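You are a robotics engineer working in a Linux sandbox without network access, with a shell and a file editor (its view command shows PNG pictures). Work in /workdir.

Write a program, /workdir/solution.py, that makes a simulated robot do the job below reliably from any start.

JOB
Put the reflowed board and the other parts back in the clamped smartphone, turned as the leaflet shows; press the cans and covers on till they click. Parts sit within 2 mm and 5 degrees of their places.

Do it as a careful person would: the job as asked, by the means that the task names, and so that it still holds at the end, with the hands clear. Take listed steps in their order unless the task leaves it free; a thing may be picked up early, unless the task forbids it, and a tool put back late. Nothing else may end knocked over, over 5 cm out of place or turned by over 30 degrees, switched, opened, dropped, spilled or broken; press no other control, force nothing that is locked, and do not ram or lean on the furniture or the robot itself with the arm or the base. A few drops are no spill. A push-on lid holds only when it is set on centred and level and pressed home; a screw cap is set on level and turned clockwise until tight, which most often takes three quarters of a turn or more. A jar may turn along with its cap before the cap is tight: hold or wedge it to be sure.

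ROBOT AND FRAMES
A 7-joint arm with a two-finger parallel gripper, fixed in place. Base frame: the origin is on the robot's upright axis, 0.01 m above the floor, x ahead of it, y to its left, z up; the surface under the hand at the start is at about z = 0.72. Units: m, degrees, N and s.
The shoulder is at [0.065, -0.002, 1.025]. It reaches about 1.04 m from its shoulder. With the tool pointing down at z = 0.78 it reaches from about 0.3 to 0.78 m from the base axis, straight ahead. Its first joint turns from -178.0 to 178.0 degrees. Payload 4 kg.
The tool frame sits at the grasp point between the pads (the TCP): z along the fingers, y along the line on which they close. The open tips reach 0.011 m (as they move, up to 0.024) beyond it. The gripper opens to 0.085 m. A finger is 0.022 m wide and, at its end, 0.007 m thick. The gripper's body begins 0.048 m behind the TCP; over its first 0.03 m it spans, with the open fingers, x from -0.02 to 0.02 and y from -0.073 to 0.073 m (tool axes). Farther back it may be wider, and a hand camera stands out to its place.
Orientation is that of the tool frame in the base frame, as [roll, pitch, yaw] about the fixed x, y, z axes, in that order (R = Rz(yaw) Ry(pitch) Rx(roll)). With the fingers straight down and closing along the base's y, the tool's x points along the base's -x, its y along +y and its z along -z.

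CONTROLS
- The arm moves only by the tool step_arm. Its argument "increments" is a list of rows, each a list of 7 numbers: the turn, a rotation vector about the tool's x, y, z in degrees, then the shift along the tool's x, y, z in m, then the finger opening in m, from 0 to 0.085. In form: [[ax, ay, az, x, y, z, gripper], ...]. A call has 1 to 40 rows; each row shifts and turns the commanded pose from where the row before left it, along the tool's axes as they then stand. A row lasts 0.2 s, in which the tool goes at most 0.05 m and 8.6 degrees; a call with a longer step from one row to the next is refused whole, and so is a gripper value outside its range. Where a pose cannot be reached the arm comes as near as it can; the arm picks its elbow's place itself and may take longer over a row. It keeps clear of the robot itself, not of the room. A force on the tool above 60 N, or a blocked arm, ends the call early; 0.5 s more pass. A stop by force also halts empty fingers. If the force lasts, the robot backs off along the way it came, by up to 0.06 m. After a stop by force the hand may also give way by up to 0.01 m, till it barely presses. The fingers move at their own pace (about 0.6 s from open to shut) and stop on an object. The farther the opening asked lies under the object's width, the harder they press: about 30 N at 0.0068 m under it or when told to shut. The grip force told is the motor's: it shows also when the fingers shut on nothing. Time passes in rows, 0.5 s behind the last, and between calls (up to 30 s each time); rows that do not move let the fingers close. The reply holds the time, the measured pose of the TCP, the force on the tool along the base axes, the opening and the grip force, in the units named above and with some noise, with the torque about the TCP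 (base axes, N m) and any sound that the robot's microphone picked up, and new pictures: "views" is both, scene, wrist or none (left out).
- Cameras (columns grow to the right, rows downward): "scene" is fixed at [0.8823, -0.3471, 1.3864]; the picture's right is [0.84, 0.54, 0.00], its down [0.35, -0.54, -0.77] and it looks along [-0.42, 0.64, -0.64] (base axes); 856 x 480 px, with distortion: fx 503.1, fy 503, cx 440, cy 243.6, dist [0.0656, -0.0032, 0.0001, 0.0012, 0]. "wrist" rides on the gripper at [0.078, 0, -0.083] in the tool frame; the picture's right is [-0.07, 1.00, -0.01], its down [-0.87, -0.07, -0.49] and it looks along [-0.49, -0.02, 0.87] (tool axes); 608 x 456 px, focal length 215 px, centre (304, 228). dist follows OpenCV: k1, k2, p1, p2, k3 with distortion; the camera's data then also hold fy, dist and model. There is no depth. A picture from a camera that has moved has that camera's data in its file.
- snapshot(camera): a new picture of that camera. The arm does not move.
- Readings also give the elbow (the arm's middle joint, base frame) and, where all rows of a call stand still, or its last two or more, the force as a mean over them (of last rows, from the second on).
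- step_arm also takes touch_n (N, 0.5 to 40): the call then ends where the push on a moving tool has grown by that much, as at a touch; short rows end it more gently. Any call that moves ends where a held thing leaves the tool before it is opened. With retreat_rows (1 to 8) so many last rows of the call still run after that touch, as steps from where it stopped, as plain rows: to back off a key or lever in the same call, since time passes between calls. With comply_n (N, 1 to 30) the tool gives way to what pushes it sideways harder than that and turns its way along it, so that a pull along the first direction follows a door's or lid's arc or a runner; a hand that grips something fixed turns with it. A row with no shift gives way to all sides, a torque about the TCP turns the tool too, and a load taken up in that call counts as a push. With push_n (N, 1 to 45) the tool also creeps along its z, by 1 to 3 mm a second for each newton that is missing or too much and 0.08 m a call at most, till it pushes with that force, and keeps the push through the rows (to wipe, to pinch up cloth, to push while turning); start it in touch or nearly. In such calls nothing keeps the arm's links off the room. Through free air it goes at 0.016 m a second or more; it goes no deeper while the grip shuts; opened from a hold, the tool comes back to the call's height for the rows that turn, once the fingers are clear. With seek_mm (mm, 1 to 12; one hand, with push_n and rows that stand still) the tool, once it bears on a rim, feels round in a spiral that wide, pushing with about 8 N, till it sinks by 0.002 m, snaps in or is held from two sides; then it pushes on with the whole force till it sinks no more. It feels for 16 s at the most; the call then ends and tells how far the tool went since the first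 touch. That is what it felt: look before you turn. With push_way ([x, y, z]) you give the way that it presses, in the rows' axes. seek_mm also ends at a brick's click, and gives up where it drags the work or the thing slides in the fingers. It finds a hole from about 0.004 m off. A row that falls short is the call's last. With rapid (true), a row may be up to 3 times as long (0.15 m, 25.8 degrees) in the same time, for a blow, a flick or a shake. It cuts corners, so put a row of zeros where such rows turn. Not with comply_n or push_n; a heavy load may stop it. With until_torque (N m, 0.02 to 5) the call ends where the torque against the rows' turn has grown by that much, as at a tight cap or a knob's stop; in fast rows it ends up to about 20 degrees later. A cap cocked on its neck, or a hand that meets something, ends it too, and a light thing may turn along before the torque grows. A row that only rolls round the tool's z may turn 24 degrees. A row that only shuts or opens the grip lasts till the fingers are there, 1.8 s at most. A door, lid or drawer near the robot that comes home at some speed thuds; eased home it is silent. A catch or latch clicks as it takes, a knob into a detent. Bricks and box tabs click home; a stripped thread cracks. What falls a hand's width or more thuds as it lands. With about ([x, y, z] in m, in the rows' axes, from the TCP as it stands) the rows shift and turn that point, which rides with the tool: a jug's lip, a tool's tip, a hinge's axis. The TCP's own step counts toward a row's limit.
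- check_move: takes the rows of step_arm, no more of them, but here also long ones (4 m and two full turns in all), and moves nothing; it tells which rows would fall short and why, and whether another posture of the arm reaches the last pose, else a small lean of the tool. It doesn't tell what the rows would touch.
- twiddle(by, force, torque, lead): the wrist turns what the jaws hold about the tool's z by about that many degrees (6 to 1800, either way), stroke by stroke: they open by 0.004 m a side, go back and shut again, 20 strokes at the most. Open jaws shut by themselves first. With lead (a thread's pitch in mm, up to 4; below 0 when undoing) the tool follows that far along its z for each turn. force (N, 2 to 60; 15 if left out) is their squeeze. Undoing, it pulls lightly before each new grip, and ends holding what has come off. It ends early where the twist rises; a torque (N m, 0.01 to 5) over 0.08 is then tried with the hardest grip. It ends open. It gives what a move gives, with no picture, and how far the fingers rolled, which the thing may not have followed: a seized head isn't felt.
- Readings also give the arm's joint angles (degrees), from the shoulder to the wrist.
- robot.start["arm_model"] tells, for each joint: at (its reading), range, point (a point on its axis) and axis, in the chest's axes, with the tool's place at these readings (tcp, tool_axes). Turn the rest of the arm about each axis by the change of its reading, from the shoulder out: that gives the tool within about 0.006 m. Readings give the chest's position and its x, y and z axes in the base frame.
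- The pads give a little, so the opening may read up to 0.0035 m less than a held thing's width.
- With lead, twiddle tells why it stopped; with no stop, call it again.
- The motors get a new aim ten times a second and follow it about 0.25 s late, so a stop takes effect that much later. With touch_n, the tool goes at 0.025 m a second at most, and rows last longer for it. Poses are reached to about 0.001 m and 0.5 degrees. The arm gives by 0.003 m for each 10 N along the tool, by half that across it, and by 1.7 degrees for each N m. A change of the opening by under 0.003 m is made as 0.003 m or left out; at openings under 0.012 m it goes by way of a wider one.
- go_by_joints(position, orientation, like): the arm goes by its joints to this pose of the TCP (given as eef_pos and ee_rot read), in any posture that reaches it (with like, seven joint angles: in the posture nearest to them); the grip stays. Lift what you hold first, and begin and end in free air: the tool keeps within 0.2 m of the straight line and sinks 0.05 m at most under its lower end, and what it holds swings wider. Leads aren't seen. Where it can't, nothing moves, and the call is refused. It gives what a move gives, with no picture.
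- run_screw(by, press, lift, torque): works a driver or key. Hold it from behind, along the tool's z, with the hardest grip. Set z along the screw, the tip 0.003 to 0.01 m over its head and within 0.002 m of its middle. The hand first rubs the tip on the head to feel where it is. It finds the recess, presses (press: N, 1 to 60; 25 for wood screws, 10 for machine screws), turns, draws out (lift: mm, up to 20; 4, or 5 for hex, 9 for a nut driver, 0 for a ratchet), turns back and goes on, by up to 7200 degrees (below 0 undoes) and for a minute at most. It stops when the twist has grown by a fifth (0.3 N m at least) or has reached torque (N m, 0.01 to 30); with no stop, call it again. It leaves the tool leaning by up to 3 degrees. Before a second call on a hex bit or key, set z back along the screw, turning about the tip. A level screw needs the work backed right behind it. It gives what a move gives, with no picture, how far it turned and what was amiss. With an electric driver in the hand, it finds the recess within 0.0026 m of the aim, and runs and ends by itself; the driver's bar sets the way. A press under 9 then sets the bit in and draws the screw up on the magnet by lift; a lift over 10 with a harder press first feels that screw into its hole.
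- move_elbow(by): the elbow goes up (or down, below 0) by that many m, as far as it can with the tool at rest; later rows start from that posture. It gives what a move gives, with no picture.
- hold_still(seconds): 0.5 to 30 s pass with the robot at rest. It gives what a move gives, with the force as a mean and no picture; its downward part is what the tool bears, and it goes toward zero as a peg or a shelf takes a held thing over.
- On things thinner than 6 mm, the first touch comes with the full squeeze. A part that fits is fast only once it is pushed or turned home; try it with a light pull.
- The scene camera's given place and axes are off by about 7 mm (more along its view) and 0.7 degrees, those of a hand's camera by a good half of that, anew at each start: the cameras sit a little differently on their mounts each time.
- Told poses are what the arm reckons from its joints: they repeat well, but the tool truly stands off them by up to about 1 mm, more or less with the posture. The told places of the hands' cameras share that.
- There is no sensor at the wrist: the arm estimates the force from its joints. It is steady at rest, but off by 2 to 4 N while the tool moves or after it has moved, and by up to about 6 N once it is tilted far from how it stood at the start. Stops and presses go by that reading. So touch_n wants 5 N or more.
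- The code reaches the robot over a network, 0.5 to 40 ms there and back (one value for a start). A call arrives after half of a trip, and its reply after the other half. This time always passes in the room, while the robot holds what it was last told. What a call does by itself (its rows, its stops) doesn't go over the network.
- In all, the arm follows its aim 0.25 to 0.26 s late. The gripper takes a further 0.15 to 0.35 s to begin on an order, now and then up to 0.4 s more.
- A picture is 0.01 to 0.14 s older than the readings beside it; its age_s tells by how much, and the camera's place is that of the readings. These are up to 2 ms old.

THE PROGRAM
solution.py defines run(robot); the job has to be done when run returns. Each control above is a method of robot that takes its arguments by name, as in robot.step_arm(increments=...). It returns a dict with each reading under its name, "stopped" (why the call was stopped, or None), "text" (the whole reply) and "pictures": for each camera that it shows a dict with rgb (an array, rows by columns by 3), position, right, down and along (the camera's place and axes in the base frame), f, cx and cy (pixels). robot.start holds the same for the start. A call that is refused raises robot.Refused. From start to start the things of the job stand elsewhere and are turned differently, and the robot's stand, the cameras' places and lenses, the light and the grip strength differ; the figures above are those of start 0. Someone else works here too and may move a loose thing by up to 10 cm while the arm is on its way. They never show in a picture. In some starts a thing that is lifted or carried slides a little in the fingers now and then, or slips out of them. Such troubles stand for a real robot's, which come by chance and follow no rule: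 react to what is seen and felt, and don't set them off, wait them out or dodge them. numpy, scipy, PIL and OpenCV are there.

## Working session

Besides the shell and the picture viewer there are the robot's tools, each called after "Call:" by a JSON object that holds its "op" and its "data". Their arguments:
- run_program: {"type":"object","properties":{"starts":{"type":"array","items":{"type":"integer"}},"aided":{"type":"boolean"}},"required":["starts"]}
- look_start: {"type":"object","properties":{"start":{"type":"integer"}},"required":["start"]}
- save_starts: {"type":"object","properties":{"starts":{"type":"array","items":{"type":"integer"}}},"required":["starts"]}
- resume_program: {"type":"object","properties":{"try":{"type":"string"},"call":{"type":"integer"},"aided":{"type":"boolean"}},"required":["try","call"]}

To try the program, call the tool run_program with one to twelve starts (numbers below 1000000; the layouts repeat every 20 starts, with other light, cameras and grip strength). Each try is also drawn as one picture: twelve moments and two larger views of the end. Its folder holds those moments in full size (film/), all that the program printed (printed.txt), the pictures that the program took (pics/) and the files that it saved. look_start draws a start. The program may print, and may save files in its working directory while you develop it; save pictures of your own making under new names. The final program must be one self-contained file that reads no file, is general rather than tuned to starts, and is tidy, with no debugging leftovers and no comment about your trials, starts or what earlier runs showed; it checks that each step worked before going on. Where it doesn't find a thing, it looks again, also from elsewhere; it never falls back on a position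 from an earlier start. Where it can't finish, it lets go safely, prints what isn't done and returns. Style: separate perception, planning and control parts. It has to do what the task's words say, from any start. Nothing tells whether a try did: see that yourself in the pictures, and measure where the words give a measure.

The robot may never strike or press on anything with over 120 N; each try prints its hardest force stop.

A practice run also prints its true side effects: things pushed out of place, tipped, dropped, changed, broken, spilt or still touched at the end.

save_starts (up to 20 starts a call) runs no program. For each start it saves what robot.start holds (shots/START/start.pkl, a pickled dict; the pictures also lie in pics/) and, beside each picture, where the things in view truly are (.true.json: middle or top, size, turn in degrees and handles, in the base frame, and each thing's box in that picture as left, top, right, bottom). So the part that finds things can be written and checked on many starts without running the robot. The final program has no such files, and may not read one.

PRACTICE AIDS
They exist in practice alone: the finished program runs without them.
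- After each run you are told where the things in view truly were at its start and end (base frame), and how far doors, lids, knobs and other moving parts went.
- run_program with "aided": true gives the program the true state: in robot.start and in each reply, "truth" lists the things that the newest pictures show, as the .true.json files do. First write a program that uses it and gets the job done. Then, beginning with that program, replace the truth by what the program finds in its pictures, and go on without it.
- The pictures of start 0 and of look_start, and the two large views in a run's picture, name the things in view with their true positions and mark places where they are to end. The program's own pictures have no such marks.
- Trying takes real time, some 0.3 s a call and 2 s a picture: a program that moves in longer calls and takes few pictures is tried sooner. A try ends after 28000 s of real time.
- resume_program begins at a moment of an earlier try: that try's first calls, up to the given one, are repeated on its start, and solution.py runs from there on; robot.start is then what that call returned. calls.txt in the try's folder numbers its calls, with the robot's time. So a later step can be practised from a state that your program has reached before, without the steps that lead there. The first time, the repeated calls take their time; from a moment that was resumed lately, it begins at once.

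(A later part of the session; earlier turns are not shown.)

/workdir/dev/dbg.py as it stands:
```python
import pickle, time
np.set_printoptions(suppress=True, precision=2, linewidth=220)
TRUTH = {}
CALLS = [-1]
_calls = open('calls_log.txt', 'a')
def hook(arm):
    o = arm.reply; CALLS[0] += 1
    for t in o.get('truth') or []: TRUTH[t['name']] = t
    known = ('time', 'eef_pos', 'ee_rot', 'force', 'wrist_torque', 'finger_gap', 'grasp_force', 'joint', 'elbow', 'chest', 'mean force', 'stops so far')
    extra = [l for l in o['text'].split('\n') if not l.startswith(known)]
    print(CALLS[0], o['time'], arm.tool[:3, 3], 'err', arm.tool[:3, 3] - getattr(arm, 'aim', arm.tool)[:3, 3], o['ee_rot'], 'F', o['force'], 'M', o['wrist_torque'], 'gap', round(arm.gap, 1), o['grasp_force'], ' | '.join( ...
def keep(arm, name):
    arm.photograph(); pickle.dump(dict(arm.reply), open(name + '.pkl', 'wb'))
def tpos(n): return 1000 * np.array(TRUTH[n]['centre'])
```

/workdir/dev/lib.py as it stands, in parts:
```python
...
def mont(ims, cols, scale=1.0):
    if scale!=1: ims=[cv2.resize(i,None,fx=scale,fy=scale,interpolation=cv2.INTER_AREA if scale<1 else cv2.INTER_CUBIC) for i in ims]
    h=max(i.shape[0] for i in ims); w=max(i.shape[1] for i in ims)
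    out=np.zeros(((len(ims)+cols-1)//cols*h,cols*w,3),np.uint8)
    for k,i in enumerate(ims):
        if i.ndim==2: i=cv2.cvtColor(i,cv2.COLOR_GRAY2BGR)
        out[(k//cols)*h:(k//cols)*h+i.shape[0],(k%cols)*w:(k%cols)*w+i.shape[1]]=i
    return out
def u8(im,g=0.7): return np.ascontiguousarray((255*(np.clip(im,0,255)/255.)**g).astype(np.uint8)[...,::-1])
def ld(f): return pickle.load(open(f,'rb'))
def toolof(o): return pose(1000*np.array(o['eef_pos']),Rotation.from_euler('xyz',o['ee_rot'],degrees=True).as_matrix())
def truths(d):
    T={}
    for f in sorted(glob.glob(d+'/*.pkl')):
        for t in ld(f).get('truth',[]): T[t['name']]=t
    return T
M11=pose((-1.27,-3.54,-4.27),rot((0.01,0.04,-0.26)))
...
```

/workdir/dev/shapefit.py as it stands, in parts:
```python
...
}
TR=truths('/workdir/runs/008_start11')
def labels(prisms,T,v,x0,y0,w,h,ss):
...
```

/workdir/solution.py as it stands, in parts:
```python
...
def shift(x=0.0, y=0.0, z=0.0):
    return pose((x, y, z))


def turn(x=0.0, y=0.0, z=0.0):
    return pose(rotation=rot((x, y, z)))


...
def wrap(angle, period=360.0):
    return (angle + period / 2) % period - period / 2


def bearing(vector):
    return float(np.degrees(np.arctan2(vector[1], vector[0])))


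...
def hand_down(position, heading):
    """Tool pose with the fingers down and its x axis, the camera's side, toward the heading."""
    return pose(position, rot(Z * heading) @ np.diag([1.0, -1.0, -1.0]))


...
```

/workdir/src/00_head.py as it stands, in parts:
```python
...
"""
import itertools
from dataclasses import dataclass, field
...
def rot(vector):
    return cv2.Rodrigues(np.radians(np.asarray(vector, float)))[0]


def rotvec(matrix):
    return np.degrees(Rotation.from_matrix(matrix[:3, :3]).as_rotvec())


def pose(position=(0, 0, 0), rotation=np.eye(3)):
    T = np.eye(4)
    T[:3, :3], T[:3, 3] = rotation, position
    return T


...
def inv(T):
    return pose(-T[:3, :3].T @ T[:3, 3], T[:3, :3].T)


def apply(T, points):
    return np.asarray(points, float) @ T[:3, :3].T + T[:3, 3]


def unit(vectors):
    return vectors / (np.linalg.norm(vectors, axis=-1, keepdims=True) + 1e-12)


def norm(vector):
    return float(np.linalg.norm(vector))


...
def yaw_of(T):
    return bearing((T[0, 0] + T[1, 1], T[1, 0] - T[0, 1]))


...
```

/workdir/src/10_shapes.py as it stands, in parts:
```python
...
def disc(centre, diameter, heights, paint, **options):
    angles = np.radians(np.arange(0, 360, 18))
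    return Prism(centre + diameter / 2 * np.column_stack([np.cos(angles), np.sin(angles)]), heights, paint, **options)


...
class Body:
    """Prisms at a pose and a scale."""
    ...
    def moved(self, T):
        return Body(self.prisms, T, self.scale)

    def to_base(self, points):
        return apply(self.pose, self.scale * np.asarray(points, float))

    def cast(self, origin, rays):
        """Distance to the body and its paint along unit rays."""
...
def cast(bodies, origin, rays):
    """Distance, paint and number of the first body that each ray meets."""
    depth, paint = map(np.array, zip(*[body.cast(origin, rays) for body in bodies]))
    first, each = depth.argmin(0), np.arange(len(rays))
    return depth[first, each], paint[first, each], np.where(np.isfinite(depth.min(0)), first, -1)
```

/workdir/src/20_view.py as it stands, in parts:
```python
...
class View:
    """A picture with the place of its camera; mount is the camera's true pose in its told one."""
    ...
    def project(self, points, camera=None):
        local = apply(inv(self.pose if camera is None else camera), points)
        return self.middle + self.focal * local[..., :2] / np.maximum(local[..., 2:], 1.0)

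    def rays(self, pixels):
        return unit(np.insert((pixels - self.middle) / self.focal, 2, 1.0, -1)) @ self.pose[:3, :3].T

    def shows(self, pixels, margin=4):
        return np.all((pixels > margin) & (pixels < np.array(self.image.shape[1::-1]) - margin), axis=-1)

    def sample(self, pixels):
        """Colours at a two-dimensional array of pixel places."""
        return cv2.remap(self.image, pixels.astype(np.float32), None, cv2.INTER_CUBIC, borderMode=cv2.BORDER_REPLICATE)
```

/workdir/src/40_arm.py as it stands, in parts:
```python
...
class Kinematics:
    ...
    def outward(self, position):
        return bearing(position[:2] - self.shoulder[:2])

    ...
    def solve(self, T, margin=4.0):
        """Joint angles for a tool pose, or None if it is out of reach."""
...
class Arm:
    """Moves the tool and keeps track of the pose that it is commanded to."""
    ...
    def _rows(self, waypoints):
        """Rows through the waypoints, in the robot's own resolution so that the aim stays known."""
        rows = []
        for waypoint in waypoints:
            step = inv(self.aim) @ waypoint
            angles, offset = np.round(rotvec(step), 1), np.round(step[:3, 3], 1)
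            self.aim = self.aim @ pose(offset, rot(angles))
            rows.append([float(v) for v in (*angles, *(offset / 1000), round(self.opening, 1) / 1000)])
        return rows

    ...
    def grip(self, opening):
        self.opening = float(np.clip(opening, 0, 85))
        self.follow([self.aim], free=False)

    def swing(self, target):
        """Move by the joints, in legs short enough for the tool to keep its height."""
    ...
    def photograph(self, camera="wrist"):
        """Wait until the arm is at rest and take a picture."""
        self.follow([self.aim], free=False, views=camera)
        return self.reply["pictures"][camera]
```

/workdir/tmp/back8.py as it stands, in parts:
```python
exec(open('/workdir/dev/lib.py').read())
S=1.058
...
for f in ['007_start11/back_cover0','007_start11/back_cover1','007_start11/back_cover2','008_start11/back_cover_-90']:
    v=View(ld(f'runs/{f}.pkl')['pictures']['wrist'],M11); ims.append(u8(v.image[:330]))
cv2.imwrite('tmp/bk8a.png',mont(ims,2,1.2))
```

```bash
cd /workdir && cat > src/15_parts.py <<'E'
# =============================================================================================
# Shapes: the phone, its parts and the fingers, at nominal size
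#
# The phone's frame has y toward the camera end and z = 0 on top of the chassis. A part's frame
# lies in the middle of its foot, turned as the leaflet shows it in the phone.
# =============================================================================================

POCKET_DEPTH = 1.8
PLAY = 0.5
FINGER_WIDTH, FINGER_THICKNESS = 22.0, 7.0


@dataclass(eq=False)
class Part:
    name: str
    kind: str          # "pocket", "can", "cover", "tray" or "back": how it is fitted
    seat: tuple        # its place in the phone's frame
    size: tuple        # length, width and height of the block that the fingers take
    symmetry: int      # how many turns of it are alike
    prisms: list
    handle: tuple = (0.0, 0.0)  # middle of that block

    @property
    def height(self):
        return max(prism.high for prism in self.prisms)


def label(centre, size, height, paint):
    return box(centre, size, (height, height + 0.02), paint)


def spot(centre, diameter, height, paint):
    return disc(centre, diameter, (height, height + 0.02), paint)


def block(name, place, size, paint, symmetry, *details):
    return Part(name, "pocket", (*place, -POCKET_DEPTH), size, symmetry,
                [box((0, 0), size[:2], (0, size[2]), paint), *details])


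def camera(name, place, width, height, paint):
    return block(name, place, (width, width, height), paint, 4,
                 disc((0, 0), 0.76 * width, (height, height + 0.75), "black"),
                 spot((0, 0), 0.4 * width, height + 0.75, "lens"))


def fence(centre, size):
    return [box(centre, size, (2.2, 3.3), "silver"),
            box(centre, np.subtract(size, 2), (2.2, 3.3), "green", side="unknown", hollow=True)]


def can(name, place, fence_size):
    size = (*np.add(fence_size, 1.7), 1.8)
    holes = [spot(np.multiply(fence_size, corner) / 4, 0.8, 1.8, "black") for corner in itertools.product((-1, 1), (-1, 1))]
    return Part(name, "can", (*place, 0.4), size, 2, [box((0, 0), size[:2], (0, 1.8), "silver"), *holes])


def cover(name, place, size, patch, paint):
    lips = [box((0, side * (size[1] - 1) / 2), (size[0], 1), (0, 2.2), "black") for side in (-1, 1)]
    return Part(name, "cover", (*place, 0.0), (*size, 3.0), 2,
                [box((0, 0), size, (2.2, 3), "black"), *lips, label((0, 0), patch, 3, paint)])


def back_cover():
    prisms = [box((0, 0), (66, 140), (0, 6.4), "blue", radius=6), box((-22.5, 46), (16, 42), (6.4, 7.4), "black", radius=4)]
    for y, diameter in ((59, 11), (44.5, 9), (31.5, 7)):
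        prisms += [spot((-22.5, y), diameter, 7.4, "white"), spot((-22.5, y), 0.64 * diameter, 7.42, "lens")]
    return Part("back cover", "back", (0, 0, 0), (66, 140, 6.4), 1, prisms)


PARTS = [  # in the leaflet's order
    Part("reflowed main board", "pocket", (8.5, 38.5, -POCKET_DEPTH), (42, 35, 2.2), 1,
         [box((0, 0), (42, 35), (1, 2.2), "green"), *fence((6.5, 1), (22, 24)), *fence((-13, 7), (11, 14)),
          box((-13, -11), (11.3, 4.1), (2.2, 2.9), "white", side="unknown")]),
    can("small shield can", (-4.5, 45.5), (11, 14)),
    can("large shield can", (15, 39.5), (22, 24)),
    camera("macro camera", (-22.5, 31.5), 8.5, 4.3, "orange"),
    camera("wide camera", (-22.5, 44.5), 10.5, 4.7, "yellow"),
    camera("main camera", (-22.5, 59), 13, 5.3, "silver"),
    block("earpiece", (17, 62.8), (13, 6.5, 3.7), "silver", 2, label((0, 0), (9, 3), 3.7, "black")),
    camera("selfie camera", (0, 62.8), 7, 3.3, "black"),
    block("audio jack", (-26, -58.5), (7, 14, 4.1), "black", 1, box((0, -5), (7.1, 4.1), (0, 4.2), "white")),
    Part("port board", "pocket", (-10, -57.5, -POCKET_DEPTH), (8.7, 7, 3.7), 1,
         [box((0, 0), (21, 16), (0, 1.2), "blue"), box((0, -4.3), (8.7, 7), (1.2, 3.7), "silver")], (0, -4.3)),
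    block("loudspeaker", (21.8, -57.5), (15.5, 16, 4.3), "black", 1, label((0, -3), (12.3, 8.2), 4.3, "silver")),
    Part("coin motor", "pocket", (7.2, -57.5, -POCKET_DEPTH), (9, 9, 3.6), 24,
         [disc((0, 0), 9, (0, 3.6), "silver"), spot((0, 0), 6.4, 3.6, "blue")]),
    block("phone battery", (0, -13.8), (56, 64, 4.5), "black", 1, label((0, 28.1), (56, 7.8), 4.5, "orange")),
    cover("lower cover", (-4.4, -57.5), (34, 19.5), (22.2, 5.2), "silver"),
    cover("board cover", (8.5, 38.5), (45, 38), (30, 22), "orange"),
    Part("card tray", "tray", (20, 36.1, -4.0), (26, 15, 1.3), 1,
         [box((0, 0), (26, 15), (0, 1.3), "silver"), box((13.9, 0), (1.8, 17.5), (-0.5, 2.1), "blue"),
          label((-0.5, 0), (7, 6), 1.3, "yellow")]),
    back_cover(),
]


def chassis():
    prisms = [box((0, 0), (66, 140), (-6, 0), "black", radius=6, side="unknown")]
    prisms.append(box((0, 0), (62, 136), (-3, 0), "black"))
    for part in PARTS:
        if part.kind == "pocket":
            size = np.ptp(part.prisms[0].outline, axis=0) + PLAY
            prisms.append(box(part.seat[:2], size, (0.2 - POCKET_DEPTH, 0), "white", hollow=True))
    return prisms


def tip_length(gap):
    """How far the fingertips reach beyond the tool point."""
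    return float(np.interp(gap, (6, 18, 27, 36, 45, 54, 60, 66, 72, 78, 85),
                           (24.3, 24.0, 23.6, 22.9, 21.6, 20.0, 18.7, 17.3, 15.5, 13.6, 10.8)))


def fingers(tool, gap):
    """A generous hull of the fingers, for telling what they hide."""
    tip, prisms = tip_length(gap), []
    for side in (-1, 1):
        prisms.append(box((0, side * (gap / 2 + 3.6)), (23.5, 8), (tip - 38, tip + 0.5), "hidden"))
        prisms.append(box((0, side * (gap / 2 + 7)), (20, 13), (tip - 38, tip - 3), "hidden"))
        prisms.append(box((0, side * (gap / 2 + 24)), (36, 50), (-60, tip - 33), "hidden"))
    return Body([*prisms, box((0, 0), (60, 150), (-80, -40), "hidden")], tool)


E
cat > src/25_edges.py <<'E'
# =============================================================================================
# Perception: fitting a body's edges to pictures
# =============================================================================================

class Edges:
    """The edges of a body that stand clear in a view, and the picture's contrast across them."""

    STEP = 0.5

    def __init__(self, view, body, others, reach):
        self.view = view
        size = np.ptp(body.prisms[0].outline, axis=0).max()
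        points, tangents = map(np.vstack, zip(*[
            prism.rim(np.clip(np.ptp(prism.outline, axis=0).max() / 25, 0.7 if size < 30 else 1.0, 3)) for prism in body.prisms]))
        places = body.to_base(points)
        pixels = view.project(places)
        along = unit(view.project(body.to_base(points + 0.1 * tangents)) - pixels)
        across = along @ [[0, 1], [-1, 0]]

        probes = pixels[:, None] + across[:, None] * np.array([-1.4, -0.1, 0.1, 1.4])[:, None]
        depth, paint, owner = (a.reshape(-1, 4) for a in
                               cast([body, *others, *view.blockers], view.eye, view.rays(probes.reshape(-1, 2))))
        own = (owner[:, 1:3] == 0) & (paint[:, 1:3] != UNKNOWN)
        steady = (paint[:, [0, 3]] == paint[:, 1:3]) | (paint[:, 1:3] == UNKNOWN)
        keep = (view.shows(pixels) & own.any(1) & steady.all(1) & (paint[:, 1] != paint[:, 2]) & (paint != HIDDEN).all(1)
                & (depth[:, 1:3].min(1) > np.linalg.norm(places - view.eye, axis=1) - 0.6))
        self.points, self.pixels, self.across = points[keep], pixels[keep], across[keep]
        self.offsets = np.arange(-reach, reach + 0.01, self.STEP)
        self.contrast = self._contrast(along[keep], paint[keep, 1:3]) if keep.any() else np.zeros((0, len(self.offsets)))

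    def _contrast(self, along, paints):
        """For each edge point and offset, how well the change of colour suits its paints, from 0 to 1."""
        offsets = self.offsets[0] + self.STEP * np.arange(-3, len(self.offsets) + 3)
        line = self.pixels[:, None] + self.across[:, None] * offsets[:, None]
        colours = np.mean([self.view.sample(line + aside * along[:, None]) for aside in (-0.7, 0, 0.7)], axis=0)
        before, after = (np.where((paints[:, i] == UNKNOWN)[:, None, None], seen, COLOURS[paints[:, i]][:, None])
                         for i, seen in enumerate((colours[:, :-6], colours[:, 6:])))
        change = np.maximum(((colours[:, 4:-2] - colours[:, 2:-4]) * unit(after - before)).sum(2), 0)
        return change / (change + 20)

    def score(self, shifts):
        """Total contrast for each row of shifts across the edges."""
        columns = np.clip(np.rint((shifts - self.offsets[0]) / self.STEP).astype(int), 0, len(self.offsets) - 1)
        return (self.contrast[np.arange(len(self.points)), columns] * (abs(shifts) < self.offsets[-1])).sum(-1)

    def peaks(self, width):
        """Offset and strength of the best contrast near each edge point."""
        left, middle, right = self.contrast[:, :-2], self.contrast[:, 1:-1], self.contrast[:, 2:]
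        place = self.offsets[1:-1] + self.STEP * np.clip((left - right) / (2 * (left - 2 * middle + right) - 1e-9), -1, 1)
        strength = middle * ((middle >= left) & (middle > right))
        best = (np.arange(len(place)), np.argmax(strength * np.exp(-0.5 * (place / width) ** 2), axis=1))
        return place[best], strength[best]


@dataclass
class Fit:
    body: Body
    support: float          # share of the expected edges that the pictures show
    count: int              # number of expected edge points
    mount: np.ndarray       # correction to the cameras' pose


def align(views, body, spread, others=(), search=True, rounds=3):
    """Fit a body to views of it.

    spread gives the expected errors of its position and turn in its own axes and then, if they are
    to be fitted too, of its relative scale and of the camera's position and turn on its mount.
    """
    spread = np.pad(np.array(spread, float), (0, 13 - len(spread)))
    free = np.flatnonzero(spread)
    cameras = [view.pose for view in views]
    views = [copy.copy(view) for view in views]

    def model(values):
        full = np.zeros(13)
        full[free] = values * spread[free]
        return (Body(body.prisms, body.pose @ pose(full[:3], rot(full[3:6])), body.scale * (1 + full[6])),
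                pose(full[7:10], rot(full[10:])))

    def observe(values, reach):
        """The edges, and how far each moves across itself with each value."""
        shape, mount = model(values)
        for view, camera in zip(views, cameras):
            view.pose = camera @ mount
        edges = [Edges(view, shape, others, reach) for view in views]
        nudged = [model(values + step) for step in 1e-3 * np.eye(len(free))]
        return edges, [1e3 * np.column_stack([((e.view.project(b.to_base(e.points), camera @ m) - e.pixels) * e.across).sum(1)
                                              for b, m in nudged]) for e, camera in zip(edges, cameras)]

    values = np.zeros(len(free))
    if search:
        size = np.ptp(body.prisms[0].outline, axis=0).max()
        error = spread[:3].max() + spread[7:10].max() + size / 2 * (np.radians(spread[5]) + spread[6])
        reach = np.ceil(min(25, 2 + 2.5 * error * views[0].focal[0] / norm(views[0].eye - body.pose[:3, 3])))
        edges, slopes = observe(values, reach)
        noise, best = np.random.default_rng(0), values[None]
        for width, count in ((1.0, 900), (0.4, 400), (0.2, 300), (0.1, 200)):
            trials = np.vstack([best, best[np.arange(count) % len(best)] + width * noise.normal(size=(count, len(free)))])
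            scores = sum(e.score(trials @ slope.T) for e, slope in zip(edges, slopes))
            best = trials[np.argsort(-scores * np.exp(-0.01 * (trials ** 2).sum(1)))[:10]]
        values = best[0]

    for width in np.geomspace(1.5, 0.8, rounds):
        edges, slopes = observe(values, 3)
        slope = np.vstack(slopes)
        offset, strength = map(np.concatenate, zip(*[e.peaks(width) for e in edges]))
        step = np.zeros(len(free))
        for tolerance in width * np.array([1, 0.7, 0.5, 0.4, 0.4]):
            weight = 10 * strength ** 2 / (1 + ((offset - slope @ step) / tolerance) ** 2) ** 1.5
            step = np.linalg.solve(slope.T * weight @ slope + np.eye(len(free)), slope.T @ (weight * offset) - values)
        values = values + step
    found = (abs(offset - slope @ step) < 0.7) & (strength > 0.2)
    shape, mount = model(values)
    return Fit(shape, found.sum() / max(len(found), 10), len(found), mount)


E
sed -i 's/^import itertools/import copy\nimport itertools/' src/00_head.py
cat >> dev/lib.py <<'E'
BYNAME={p.name:p for p in PARTS}
def overlay(v,body,others=(),size=300,pad=6,g=0.7):
    e=Edges(v,body,others,3); P=v.project(body.to_base(np.vstack([q.rim(2)[0] for q in body.prisms])))
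    P=np.clip(P,0,v.image.shape[1::-1]); c=(P.min(0)+P.max(0))/2; k=size/(np.ptp(P,axis=0).max()+2*pad)
    im=cv2.warpAffine(u8(v.image,g),np.array([[k,0,size/2-k*c[0]],[0,k,size/2-k*c[1]]]),(size,size),flags=cv2.INTER_CUBIC)
    if len(e.points):
        off,st=e.peaks(.8)
        for p,o,s in zip(e.pixels,off,st):
            cv2.circle(im,tuple(np.rint(((p-c)*k+size/2)*16).astype(int)),14,(0,255,0) if abs(o)<.7 and s>.2 else (0,0,255),-1,cv2.LINE_AA,4)
    return im
E
cat > tmp/t_al.py <<'E'
exec(open('/workdir/dev/lib.py').read())
S=1.058
TR=truths('runs/008_start11')
rng=np.random.default_rng(1)
for g in (1,1.5,2.2):
  V=[View(ld(f)['pictures']['wrist']) for f in sorted(glob.glob('runs/008_start11/ph_c*.pkl'))]
  for v,f in zip(V,sorted(glob.glob('runs/008_start11/ph_c*.pkl'))): v.blockers=[fingers(toolof(ld(f)),85)]; v.image=150*(v.image/150)**g
  t=time.time(); f=align(V,Body(chassis(),pose((481,254,751),rot(Z*-50.5)),1.05),[1,1,1,.05,.05,.5,.02,3,3,3,.3,.3,.3],rounds=6)
  print(g,time.time()-t,f.body.pose[:3,3],yaw_of(f.body.pose),f.body.scale,f.support,f.count,f.mount[:3,3],rotvec(f.mount))
ims=[]
for part in PARTS[:-1]:
    t=TR[part.name]; fs=sorted(glob.glob(f'runs/008_start11/{part.name.replace(" ","_")}_*.pkl'))
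    V=[View(ld(f)['pictures']['wrist'],M11,[fingers(toolof(ld(f)),85)]) for f in fs]
    T=pose((*(1000*np.array(t['centre'][:2])),1000*t['foot_top_z'][0]),rot(Z*t['yaw']))
    t0=time.time(); f=align(V,Body(part.prisms,T,S),[1,1,1,.1,.1,3]); t0=time.time()-t0
    E=[]
    for v in V:
        g=align([v],f.body.moved(f.body.pose@pose((*rng.normal(size=2),0),rot(Z*rng.normal()*3))),[1.2,1.2,0,0,0,4]); d=inv(f.body.pose)@g.body.pose; E.append([*d[:2,3],yaw_of(d),g.support])
    E=np.array(E)
    print(f'{part.name:20s} {t0:.2f}s',f.body.pose[:3,3],round(yaw_of(f.body.pose),2),round(f.support,2),f.count,'single sd',E[:,:3].std(0),'max',abs(E[:,:3]).max(0),E[:,3])
    ims.append(overlay(V[0],f.body))
cv2.imwrite('tmp/al1.png',mont(ims,4))
E
export OMP_NUM_THREADS=1 OPENBLAS_NUM_THREADS=1; python tmp/t_al.py
```

```text
1 0.6904261112213135 [481.61 253.35 750.17] -50.70036723166737 1.088572340167877 0.8174379953975965 3911 [-1.06 -3.48 -6.77] [ 0.02  0.04 -0.21]
1.5 0.6492347717285156 [481.61 253.35 750.23] -50.69057634174186 1.090307878501128 0.815668202764977 3906 [-1.07 -3.38 -7.11] [ 0.02  0.05 -0.22]
2.2 0.666215181350708 [481.5  253.34 750.53] -50.73177557539585 1.0732940163651798 0.8075548749361919 3918 [-1.17 -3.42 -5.63] [ 0.03  0.03 -0.2 ]
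reflowed main board  0.19s [411.33 388.48 734.41] -78.35 0.69 2560 single sd [0.08 0.28 0.06] max [0.13 0.53 0.18] [0.81 0.76 0.94 0.76 0.8 ]
small shield can     0.06s [377.14 515.38 733.04] 16.9 0.82 563 single sd [0.17 0.11 0.11] max [0.33 0.2  0.18] [0.94 0.99 1.   0.94 0.98]
large shield can     0.08s [392.16 451.5  733.  ] 106.1 0.95 640 single sd [0.03 0.07 0.04] max [0.07 0.12 0.07] [0.89 0.97 1.   0.91 0.98]
macro camera         0.05s [266.85 452.74 734.3 ] 94.82 0.82 434 single sd [0.09 0.07 0.75] max [0.11 0.14 1.53] [0.76 0.88 0.92 0.92 0.82]
wide camera          0.06s [339.98 409.94 734.4 ] -42.05 0.91 563 single sd [0.1  0.11 0.12] max [0.18 0.21 0.46] [0.96 0.96 0.95 0.95 0.84]
main camera          0.07s [351.73 357.24 734.2 ] -99.97 0.93 700 single sd [0.12 0.09 0.16] max [0.28 0.18 0.24] [0.96 0.99 1.   0.96 0.84]
earpiece             0.05s [255.73 501.05 734.37] -69.08 0.93 443 single sd [0.06 0.1  0.39] max [0.11 0.15 0.56] [0.95 0.99 1.   0.96 1.  ]
selfie camera        0.04s [312.23 514.3  733.99] -78.75 0.58 262 single sd [0.05 0.11 1.07] max [0.07 0.27 1.59] [0.5  0.54 0.87 0.44 0.56]
audio jack           0.04s [279.64 398.07 734.5 ] 9.67 0.72 324 single sd [0.13 0.06 0.65] max [0.17 0.11 1.24] [0.77 0.67 0.93 0.6  0.83]
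port board           0.06s [223.72 335.47 734.47] 101.63 0.42 636 single sd [0.13 0.26 0.53] max [0.28 0.59 1.72] [0.3  0.31 0.69 0.41 0.64]
loudspeaker          0.06s [289.2  344.78 734.51] -61.77 0.71 738 single sd [0.04 0.14 0.18] max [0.06 0.26 0.31] [0.55 0.86 0.98 0.46 0.71]
coin motor           0.04s [324.27 462.79 734.25] 122.36 0.81 340 single sd [0.08 0.21 1.95] max [0.11 0.35 4.26] [0.68 1.   1.   0.9  1.  ]
phone battery        0.07s [665.01 163.7  734.05] 105.45 0.7 741 single sd [0.23 0.19 0.08] max [0.56 0.41 0.15] [0.63 0.93 0.94 0.7  0.72]
lower cover          0.07s [201.19 423.99 732.29] -74.02 0.77 664 single sd [0.19 0.09 0.05] max [0.42 0.15 0.06] [0.82 0.78 0.94 0.65 0.82]
board cover          0.09s [578.82 103.29 732.22] 123.7 0.8 882 single sd [0.08 0.12 0.06] max [0.16 0.21 0.1 ] [0.71 0.82 1.   0.77 0.77]
card tray            0.07s [506.35  55.24 734.55] -57.93 0.69 750 single sd [0.11 0.21 0.18] max [0.17 0.38 0.46] [0.78 0.75 0.9  0.82 0.78]
```

```bash
cd /workdir && python - <<'E'
import re
s=open('src/40_arm.py').read()
s=s.replace("np.round(rotvec(step), 1)","np.round(rotvec(step), 2)")
open('src/40_arm.py','w').write(s)
E
cat > dev/man.py <<'E'
S=1.058
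M11=pose((-1.27,-3.54,-4.27),rot((0.01,0.04,-0.26)))
PH=Body(chassis(),pose((481.32,253.35,751.1),rot(Z*-50.64)),S)
BYNAME={p.name:p for p in PARTS}
NP=[0]
def look(a,name):
    pic=a.photograph(); NP[0]+=1; pickle.dump(dict(a.reply),open(f'{NP[0]:03d}_{name.replace(" ","_")}.pkl','wb'))
    return View(pic,M11,[fingers(a.tool,a.gap)])
def d6(T): return np.r_[T[:3,3],rotvec(T)].round(2)
def settle(a,T,tol=.15,tolz=.25,n=6):
    for i in range(n):
        a.line(shift(z=1)@T,pace=8); a.line(T)
        e=a.tool[:3,3]-T[:3,3]
        if norm(e[:2])<tol and abs(e[2])<tolz: break
    print('  settle',i,d6(inv(T)@a.tool))
def grip_pose(p,q,depth):
    w=S*p.size[1-q%2]
    return hand_down((S*p.handle[0],S*p.handle[1],S*p.size[2]-depth+tip_length(w)),90*q),w
def seat_of(p,ph=None): return (ph or PH).pose@shift(*(S*np.array(p.seat)))
def pick(a,p,q,depth,under=3):
    t=TRUTH[p.name]; T=pose((*(1000*np.array(t['centre'][:2])),1000*t['foot_top_z'][0]),rot(Z*t['yaw']))
    G,w=grip_pose(p,q,depth); K=a.kinematics
    T=min((T@turn(z=360*k/p.symmetry) for k in range(p.symmetry)),key=lambda T:abs(wrap(bearing((T@G)[:3,0])-K.outward(T[:3,3]))))
    a.swing(shift(z=50)@T@G@shift(x=-55)); a.opening=w+8; a.line(shift(z=20)@T@G@shift(x=-55)); v1=look(a,p.name+' a')
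    f=align([v1],Body(p.prisms,T,S),[1,1,.3,0,0,3])
    a.line(shift(z=12)@f.body.pose@G); v2=look(a,p.name+' b')
    f=align([v1,v2],f.body,[.5,.5,.7,.3,.3,1]); T=f.body.pose; print(p.name,'at',d6(T),f.support,f.count)
    T=pose(T[:3,3],rot(Z*yaw_of(T)))
    a.grip(w+4); settle(a,T@G,.3,.15)
    a.grip(w-under); print('  gripped',w,a.gap,a.squeeze,a.force,d6(inv(T@G)@a.tool)); H=inv(a.tool)@T
    a.line(shift(z=6)@a.aim,pace=3); v=look(a,p.name+' held')
    f=align([v],Body(p.prisms,a.tool@H,S),[.5,.5,.2,.5,1,1]); print('  held',d6(H@G),d6(inv(a.tool)@f.body.pose@G),f.support,f.count,a.gap)
    a.line(shift(z=45)@a.aim)
    return inv(v.blockers[0].pose)@f.body.pose,G,w
def hover(a,p,H,G,done,h=5):
    a.swing(shift(z=35)@seat_of(p)@G); a.line(shift(z=h)@seat_of(p)@G,pace=10); v=look(a,p.name+' hover')
    others=[Body(d.prisms,seat_of(d),S) for d in done]
    f=align([v],Body(p.prisms,a.tool@H,S),[.5,.5,.1,.3,.5,1],[PH]+others); H=inv(a.tool)@f.body.pose
    g=align([v],PH,[.3,.3,0.05,0,0,.1],[f.body]+others,search=False)
    print('  hover',d6(H@G),round(f.support,2),f.count,'phone',d6(inv(PH.pose)@g.body.pose),round(g.support,2),g.count,a.gap)
    return H,g.body
def extra(a):
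    known = ('time', 'eef_pos', 'ee_rot', 'force', 'wrist_torque', 'finger_gap', 'grasp_force', 'joint', 'elbow', 'chest', 'mean force', 'stops so far')
    return [l for l in a.reply['text'].split('\n') if not l.startswith(known)]
def steps(a,seat,H,vec,n,stop=99):
    for i in range(n):
        a.line(shift(*(seat[:3,:3]@vec))@a.aim,free=False)
        lag=(a.aim[:3,3]-a.tool[:3,3])@unit(seat[:3,:3]@vec)
        print('    aim',(inv(seat)@a.aim@H)[:3,3].round(2),'is',d6(inv(seat)@a.tool@H),'F',(a.force@seat[:3,:3]).round(1),round(a.gap,1),*extra(a))
        if lag>stop: break
E
cat > dev/exp2.py <<'E'
def run(robot):
    a=Arm(robot); K=a.kinematics
    P=(tpos('port board')+tpos('card tray'))/2; az=K.outward(P)
    a.swing(hand_down([*P[:2],920],az+100)); a.swing(hand_down([*P[:2],900],az)); look(a,'over')
    done=[]
    for name,q,depth in (('reflowed main board',1,1.2),('small shield can',1,1.3),('large shield can',1,1.3),('macro camera',0,1.6)):
        p=BYNAME[name]
        H,G,w=pick(a,p,q,depth)
        H,ph=hover(a,p,H,G,done); seat=seat_of(p,ph)
        T=seat@G; T=shift(*(seat[:3,3]-(T@H)[:3,3]))@T
        settle(a,shift(z=3)@T); print('  call',CALLS[0])
        steps(a,seat,H,-Z,8,1.5); look(a,name+' down')
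        a.line(shift(z=1.3)@a.aim,free=False)
        a.grip(w+3); print('  open',a.gap,a.force,*extra(a)); a.line(shift(z=12)@a.aim,pace=4)
        a.line(a.aim@shift(x=-55)); v=look(a,name+' after')
        others=[Body(d.prisms,seat_of(d),S) for d in done]
        f=align([v],Body(p.prisms,seat,S),[.5,.5,.1,.3,.3,1],[ph]+others); print('  after',d6(inv(seat)@f.body.pose),f.support,f.count)
        a.grip(4); Hp=inv(hand_down((0,0,S*p.height+tip_length(4)),90*q))
        a.line(shift(z=8)@seat@inv(Hp)); a.line(shift(z=3)@seat@inv(Hp))
        steps(a,seat,Hp,-Z,14,9); a.line(shift(z=15)@seat@inv(Hp),pace=6)
        a.line(a.aim@shift(x=-55)); v=look(a,name+' pressed')
        f=align([v],Body(p.prisms,seat,S),[.5,.5,.1,.3,.3,1],[ph]+others); print('  pressed',d6(inv(seat)@f.body.pose),f.support,f.count)
        a.line(shift(z=25)@a.aim); done.append(p); print('  call',CALLS[0])
E
cat > exp.sh <<'E'
#!/bin/bash
cd /workdir; cat src/0*.py dev/dbg.py src/1*.py src/2*.py src/40_arm.py dev/man.py "$@" > solution.py; python -m py_compile solution.py
E
chmod +x exp.sh; ./exp.sh dev/exp2.py
```

```text
(no output)
```

Call:
{"op": "run_program", "data": {"starts": [11], "aided": true}}

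```text
start 11: the program ran to its end; ended at 239 s after 259 calls; force stops 0; side effects: none; picture: runs/009_start11/film.png
truly, at the start (base frame, m): reflowed main board middle [0.411, 0.389, 0.736], turned -78.0 degrees; main camera middle [0.352, 0.358, 0.738], turned -100.0 degrees; wide camera middle [0.34, 0.41, 0.737], turned -42.0 degrees; macro camera middle [0.267, 0.453, 0.737], turned 95.0 degrees; earpiece middle [0.256, 0.501, 0.736], turned -69.0 degrees; coin motor middle [0.324, 0.463, 0.736], turned 122.0 degrees; audio jack middle [0.28, 0.398, 0.737], turned 9.0 degrees; loudspeaker middle [0.289, 0.345, 0.737], turned -62.0 degrees; port board middle [0.224, 0.336, 0.737], turned 100.0 degrees; phone battery middle [0.665, 0.164, 0.737], turned 105.0 degrees; card tray middle [0.507, 0.054, 0.735], turned -58.0 degrees; large shield can middle [0.392, 0.452, 0.734], turned 106.0 degrees; small shield can middle [0.377, 0.516, 0.734], turned 17.0 degrees; board cover middle [0.579, 0.103, 0.734], turned 124.0 degrees; lower cover middle [0.201, 0.424, 0.734], turned -74.0 degrees; back cover middle [0.539, -0.063, 0.73], turned -40.0 degrees
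truly, at the end (base frame, m): reflowed main board middle [0.411, 0.389, 0.736], turned -78.0 degrees; main camera middle [0.352, 0.358, 0.738], turned -100.0 degrees; wide camera middle [0.34, 0.41, 0.737], turned -42.0 degrees; selfie camera middle [0.312, 0.515, 0.737], turned -79.0 degrees; loudspeaker middle [0.289, 0.345, 0.737], turned -62.0 degrees; port board middle [0.224, 0.336, 0.737], turned 100.0 degrees; phone battery middle [0.665, 0.164, 0.737], turned 105.0 degrees; card tray middle [0.507, 0.054, 0.735], turned -58.0 degrees; large shield can middle [0.392, 0.454, 0.735], turned 106.0 degrees; small shield can middle [0.377, 0.516, 0.734], turned 18.0 degrees; board cover middle [0.579, 0.103, 0.734], turned 124.0 degrees; lower cover middle [0.201, 0.424, 0.734], turned -74.0 degrees; back cover middle [0.539, -0.063, 0.73], turned -40.0 degrees; blue parts board middle [0.294, 0.429, 0.728], turned -77.0 degrees; leaflet middle [0.711, 0.399, 0.851], turned -53.0 degrees; blue parts board middle [0.629, 0.063, 0.728], turned -55.0 degrees
0.01  93.65] 0.7630057803468208 173
  settle 2 [ 0.11 -0.14 -0.06 -0.    0.1   0.25]
  gripped 8.993 5.8999999999999995 0.0 [-1.2  0.6  0.2] [-0.08 -0.35  0.14 -0.    0.1   0.05]
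  held [ 0.08  0.35 -0.14  0.   -0.1  -0.05] [ 0.1   0.34 -0.14 -0.   -0.11 -0.05] 0.0 27 5.8999999999999995
  hover [ 0.27  0.43 -0.13 -0.   -0.12 -0.04] 0.27 26 phone [ 0.14 -0.22  0.01  0.    0.   -0.02] 0.79 541 5.8999999999999995
  settle 5 [ 0.34  0.18 -0.55  0.1   0.1  -0.06]
  call 226
    aim [ 0.08 -0.02  2.1 ] is [ 0.34 -0.4   2.25 -0.    0.02  0.11] F [-1.  -1.2  0.3] 5.9
    aim [ 0.08 -0.02  1.1 ] is [-0.15  0.31  0.95  0.1   0.02  0.21] F [-0.1 -1.1  0.3] 5.9
    aim [ 0.08 -0.02  0.1 ] is [ 0.08  0.12 -0.25  0.1   0.02  0.11] F [-1.1 -1.   1.2] 5.9
    aim [ 0.08 -0.02 -0.9 ] is [ 0.47  0.44 -0.85  0.1   0.02  0.11] F [-1.7 -0.4  2.3] 5.9
    aim [ 0.08 -0.02 -1.9 ] is [ 0.47  0.44 -0.85  0.1   0.02  0.11] F [-1.5 -0.9  4. ] 5.9
    aim [ 0.08 -0.02 -2.9 ] is [ 0.46  0.54 -0.85 -0.    0.02  0.11] F [-1.5 -1.4  5.9] 5.9
  open 11.9 [-0.6  0.6  3.8]
  after [ 0.75  0.32 -0.01 -0.01  0.01  0.11] 0.46153846153846156 78
    aim [ 0.06 -0.25  1.93] is [ 0.17 -0.39  1.73  0.   -0.1   0.06] F [-0.5 -0.8  0.4] 4.3
    aim [ 0.06 -0.25  0.93] is [ 0.3  -0.24  0.33  0.   -0.1   0.06] F [-0.7 -1.3  1. ] 4.3
    aim [ 0.06 -0.25 -0.07] is [ 0.22 -0.17 -0.57  0.   -0.1   0.06] F [-0.8 -0.5  0.5] 4.3
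    aim [ 0.06 -0.25 -1.07] is [ 0.16 -0.25 -0.47  0.   -0.1   0.06] F [-0.7 -0.4  0.4] 4.3
    aim [ 0.06 -0.25 -2.07] is [ 0.17 -0.39 -1.77  0.   -0.1   0.06] F [-0.6 -0.1  0.9] 4.3
    aim [ 0.06 -0.25 -3.07] is [ 0.37 -0.3  -2.77  0.   -0.1   0.06] F [-0.4 -0.   0.7] 4.3
    aim [ 0.06 -0.25 -4.07] is [ 0.31 -0.38 -3.57  0.   -0.1   0.06] F [-1.6 -0.4  1. ] 4.3
    aim [ 0.06 -0.25 -5.07] is [ 0.32 -0.3  -3.57 -0.   -0.    0.06] F [-1.6 -1.4  4.1] 4.3
    aim [ 0.06 -0.25 -6.07] is [ 0.24 -0.24 -3.57 -0.   -0.    0.06] F [-1.7 -1.9  6.1] 4.3
    aim [ 0.06 -0.25 -7.07] is [ 0.31 -0.16 -3.57 -0.   -0.    0.06] F [-1.8 -2.5  7.9] 4.3
    aim [ 0.06 -0.25 -8.07] is [ 0.31 -0.16 -3.57 -0.   -0.    0.06] F [-1.8 -3.   9.8] 4.3
    aim [ 0.06 -0.25 -9.07] is [ 0.29 -0.02 -3.57 -0.   -0.    0.06] F [-1.9 -3.6 11.4] 4.9
    aim [  0.06  -0.25 -10.07] is [ 0.29 -0.02 -3.57 -0.   -0.    0.06] F [-1.9 -4.2 13.3] 4.9
    aim [  0.06  -0.25 -11.07] is [ 0.29 -0.02 -3.57 -0.   -0.    0.06] F [-2.1 -4.9 15.2] 4.9
  pressed [ 0.89  0.3  -0.01 -0.01  0.02 -0.1 ] 0.46835443037974683 79
  call 259
```

```bash
cd /workdir && grep -v '    aim' runs/009_start11/printed.txt; sed -n 5,30p runs/009_start11/calls_log.txt | cut -c1-200; cat > tmp/v.py <<'E'
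exec(open('/workdir/dev/lib.py').read())
# usage: out run_dir halfwidth numbers...
ims=[]; r=float(sys.argv[3])
for n in sys.argv[4:]:
    f=glob.glob(f'runs/{sys.argv[2]}*/{int(n):03d}_*.pkl')[0]; o=ld(f); v=View(o['pictures']['wrist'],M11)
    u=v.project(apply(toolof(o),(0,0,tip_length(o['finger_gap']*1000)+3))); k=200/r
    im=cv2.warpAffine(u8(v.image),np.array([[k,0,200-k*u[0]],[0,k,140-k*u[1]]]),(400,280),flags=cv2.INTER_CUBIC)
    cv2.putText(im,os.path.basename(f)[:-4],(3,14),0,.45,(0,255,255)); ims.append(im)
cv2.imwrite(f'tmp/{sys.argv[1]}.png',mont(ims,min(3,len(ims))))
E
python tmp/v.py v9a 009 55 3 4 10 11 24 25
```

```text
reflowed main board at [411.44 388.62 734.45  -0.33   0.13 -78.41] 0.940251572327044 954
  settle 3 [ 0.01  0.23  0.06 -0.1  -0.1  -0.11]
  gripped 44.436 41.300000000000004 0.0 [-0.1 -0.7  3.8] [ 0.35  0.1  -1.54  0.   -0.   -0.11]
  held [-0.35 -0.1   1.54 -0.    0.    0.11] [0.35 0.41 2.12 2.25 0.96 2.  ] 0.38765432098765434 405 41.300000000000004
  hover [0.19 0.25 2.1  2.32 0.94 1.51] 0.12 395 phone [ 0.09  0.03  0.01  0.    0.   -0.05] 0.83 208 41.300000000000004
  settle 1 [-0.03  0.06  0.1  -0.   -0.1  -0.29]
  call 28
  open 47.300000000000004 [-0.4 -0.1  0.5]
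  after [ 0.02  0.56 -0.12  0.25 -0.05 -0.01] 0.17704280155642024 514
  pressed [ 0.01  0.52 -0.08  0.14 -0.03 -0.  ] 0.17898832684824903 514
  call 60
small shield can at [377.13 515.65 733.02  -0.36  -0.06  17.38] 1.0 194
  settle 5 [-0.45 -0.06 -0.36 -0.1  -0.    0.28]
  gripped 13.4366 10.5 0.6 [0.  0.3 2.2] [-0.06  0.37 -1.26 -0.1   0.   -0.22]
  held [ 0.06 -0.37  1.26  0.1  -0.    0.22] [ 0.09 -0.39  1.26  0.1  -0.    0.22] 0.0 27 10.5
  hover [ 0.08 -0.39  1.26  0.1  -0.    0.21] 0.0 26 phone [-0.09  0.27 -0.02  0.    0.    0.01] 0.76 215 10.5
  settle 5 [-0.42  0.08  0.19  0.2  -0.1  -0.13]
  call 97
  open 16.5 [ 0.4 -1.   3. ]
  after [-0.02 -0.05  0.    0.   -0.    0.01] 0.008849557522123894 113
  pressed [ 0.09 -0.02  0.    0.    0.   -0.01] 0.0 113
  call 131
large shield can at [391.97 451.25 732.28  -0.41   0.31 -73.95] 1.0 224
  settle 1 [-0.09 -0.28 -0.03  0.   -0.1   0.05]
  gripped 25.0746 21.9 0.1 [-0.4  0.3  4.4] [ 0.75 -1.4  -3.13 -0.    0.1   0.05]
  held [-0.75  1.4   3.13  0.   -0.1  -0.05] [ 1.66  1.05  3.51 -1.22  0.29  1.26] 0.7407407407407407 54 21.6
  hover [ 1.68  1.9   3.49 -1.21  0.3   1.91] 0.08 52 phone [ 0.28  0.14  0.    0.    0.   -0.02] 0.85 254 21.6
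  settle 5 [-0.3   0.74 -0.   -0.3  -0.2   0.04]
  call 160
  open 27.5 [-0.4 -0.2  0.5]
  after [ 0.04  0.02  0.   -0.    0.   -0.01] 0.0078125 128
  pressed [ 0.08 -0.09  0.    0.    0.    0.01] 0.015625 128
  call 195
macro camera at [267.05 452.8  734.07  -0.02   0.01  93.65] 0.7630057803468208 173
  settle 2 [ 0.11 -0.14 -0.06 -0.    0.1   0.25]
  gripped 8.993 5.8999999999999995 0.0 [-1.2  0.6  0.2] [-0.08 -0.35  0.14 -0.    0.1   0.05]
  held [ 0.08  0.35 -0.14  0.   -0.1  -0.05] [ 0.1   0.34 -0.14 -0.   -0.11 -0.05] 0.0 27 5.8999999999999995
  hover [ 0.27  0.43 -0.13 -0.   -0.12 -0.04] 0.27 26 phone [ 0.14 -0.22  0.01  0.    0.   -0.02] 0.79 541 5.8999999999999995
  settle 5 [ 0.34  0.18 -0.55  0.1   0.1  -0.06]
  call 226
  open 11.9 [-0.6  0.6  3.8]
  after [ 0.75  0.32 -0.01 -0.01  0.01  0.11] 0.46153846153846156 78
  pressed [ 0.89  0.3  -0.01 -0.01  0.02 -0.1 ] 0.46835443037974683 79
  call 259
4 11.3 [357.4 378.  806.2] err [ -8.1 183.  -93.8] [179.8, 0.0, 11.9] F [-0.6, 0.4, 1.0] M [-0.01, -0.22, -0.02] gap 85.3 0.0 
5 12.2 [356.7 377.6 776. ] err [-0.5   0.04 -0.81] [179.8, 0.1, 11.9] F [-1.0, -0.5, 1.1] M [0.21, -0.14, 0.09] gap 52.1 0.1 
6 13.0 [356.7 377.8 776.7] err [-0.38  0.23  0.09] [179.8, 0.0, 11.9] F [-1.1, -0.5, 1.2] M [0.2, -0.18, 0.06] gap 52.1 0.1 
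7 14.2 [411.6 388.6 769.8] err [0.12 0.03 0.61] [179.8, 0.2, 11.9] F [-1.0, 0.4, 1.0] M [-0.13, -0.2, -0.04] gap 52.1 0.0 
8 14.9 [411.7 388.6 769.6] err [0.18 0.02 0.2 ] [179.8, 0.0, 11.9] F [-1.0, 0.1, 1.0] M [-0.04, -0.21, -0.05] gap 52.1 0.1 
9 16.2 [411.7 388.6 769.6] err [0.18 0.02 0.2 ] [179.8, 0.0, 11.4] F [0.0, 0.2, -0.2] M [-0.11, -0.1, -0.04] gap 48.1 0.1 
10 17.1 [411.6 388.7 758.2] err [ 0.21  0.05 -0.1 ] [-179.7, 0.0, 11.4] F [0.4, 0.4, 1.6] M [0.02, -0.21, -0.02] gap 48.1 0.0 
11 17.9 [411.8 388.5 757.3] err [ 0.36 -0.16  0.03] [-179.7, 0.0, 11.4] F [0.4, 0.6, 1.2] M [0.05, -0.14, -0.07] gap 48.1 0.1 
12 18.6 [411.8 388.3 758.3] err [ 0.38 -0.31  0.02] [-179.7, 0.0, 11.4] F [0.4, 0.8, 0.7] M [-0.02, -0.13, 0.02] gap 48.1 0.0 
13 19.3 [411.8 388.5 757.2] err [ 0.34 -0.16 -0.08] [-179.8, 0.0, 11.4] F [-0.3, 1.2, 0.6] M [-0.12, -0.2, 0.01] gap 48.1 0.1 
14 20.0 [411.7 388.3 758.3] err [ 0.29 -0.31  0.03] [-179.7, 0.0, 11.4] F [-0.6, 0.7, 0.7] M [-0.08, -0.18, 0.03] gap 48.1 0.1 
15 20.7 [411.1 389.  757.3] err [-0.33  0.33  0.03] [179.9, 0.1, 11.7] F [-0.9, -0.5, 1.9] M [0.14, -0.12, 0.11] gap 48.1 0.0 
16 21.4 [411.5 388.5 758.4] err [ 0.09 -0.12  0.12] [179.9, 0.1, 11.7] F [-0.1, 0.2, 1.0] M [-0.01, -0.09, 0.01] gap 48.1 0.1 
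17 22.1 [411.5 388.4 757.2] err [ 0.08 -0.2  -0.09] [179.9, 0.1, 11.7] F [0.8, -0.9, 0.9] M [0.22, 0.01, 0.01] gap 48.1 0.1 
18 23.1 [411.8 388.6 758.8] err [ 0.38 -0.    1.51] [-180.0, 0.0, 11.7] F [-0.1, -0.7, 3.8] M [0.14, -0.08, -0.01] gap 41.3 0.0 
19 24.0 [411.6 388.3 763.4] err [ 0.18 -0.3   0.11] [-180.0, 0.1, 11.7] F [0.6, -0.9, 0.2] M [0.21, 0.0, 0.0] gap 41.3 0.0 
20 24.7 [411.5 388.2 763. ] err [ 0.06 -0.36 -0.31] [179.9, 0.1, 11.7] F [0.6, -0.8, 0.2] M [0.2, 0.0, -0.01] gap 41.3 0.0 
21 25.7 [411.  388.4 808.6] err [-0.45 -0.17  0.29] [-180.0, 0.0, 11.7] F [-0.9, -0.3, -1.5] M [0.15, -0.27, -0.06] gap 41.3 0.0 
22 28.6 [518.6 271.7 806.8] err [ 107.2  -116.85   -1.54] [180.0, 0.1, 39.1] F [-0.6, 0.1, 1.0] M [0.21, -0.16, -0.09] gap 41.3 0.1 
23 29.8 [518.4 272.3 776.7] err [-0.12  0.07 -0.3 ] [180.0, 0.2, 39.1] F [-0.9, 0.1, 0.4] M [0.13, -0.26, 0.18] gap 41.3 0.1 
24 30.5 [518.5 272.3 777.2] err [0.01 0.05 0.27] [180.0, 0.1, 39.1] F [-0.8, 0.3, 0.5] M [0.11, -0.22, 0.18] gap 41.3 0.0 
25 31.3 [518.7 271.1 778.5] err [ 0.09 -0.21  0.37] [180.0, 0.1, 39.1] F [0.8, 0.2, 0.1] M [0.1, -0.03, 0.07] gap 41.3 0.1 
26 32.0 [518.6 271.3 777.4] err [-0.03  0.03  0.3 ] [-180.0, 0.0, 39.6] F [0.2, -0.6, 0.8] M [0.16, -0.06, 0.03] gap 41.3 0.0 
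27 32.7 [518.8 271.2 778. ] err [ 0.18 -0.07 -0.05] [-180.0, 0.1, 39.6] F [-0.5, -0.3, 1.0] M [0.15, -0.19, 0.08] gap 41.3 0.0 
28 33.4 [518.6 271.2 777. ] err [-0.02 -0.07 -0.05] [-180.0, 0.1, 39.6] F [-1.2, 0.1, 1.1] M [0.06, -0.3, 0.02] gap 41.3 0.1 
29 34.2 [518.6 271.1 775.8] err [-0.02 -0.17 -0.25] [-180.0, 0.1, 39.6] F [-1.6, 0.6, 1.4] M [-0.03, -0.38, 0.04] gap 41.3 0.0 
```

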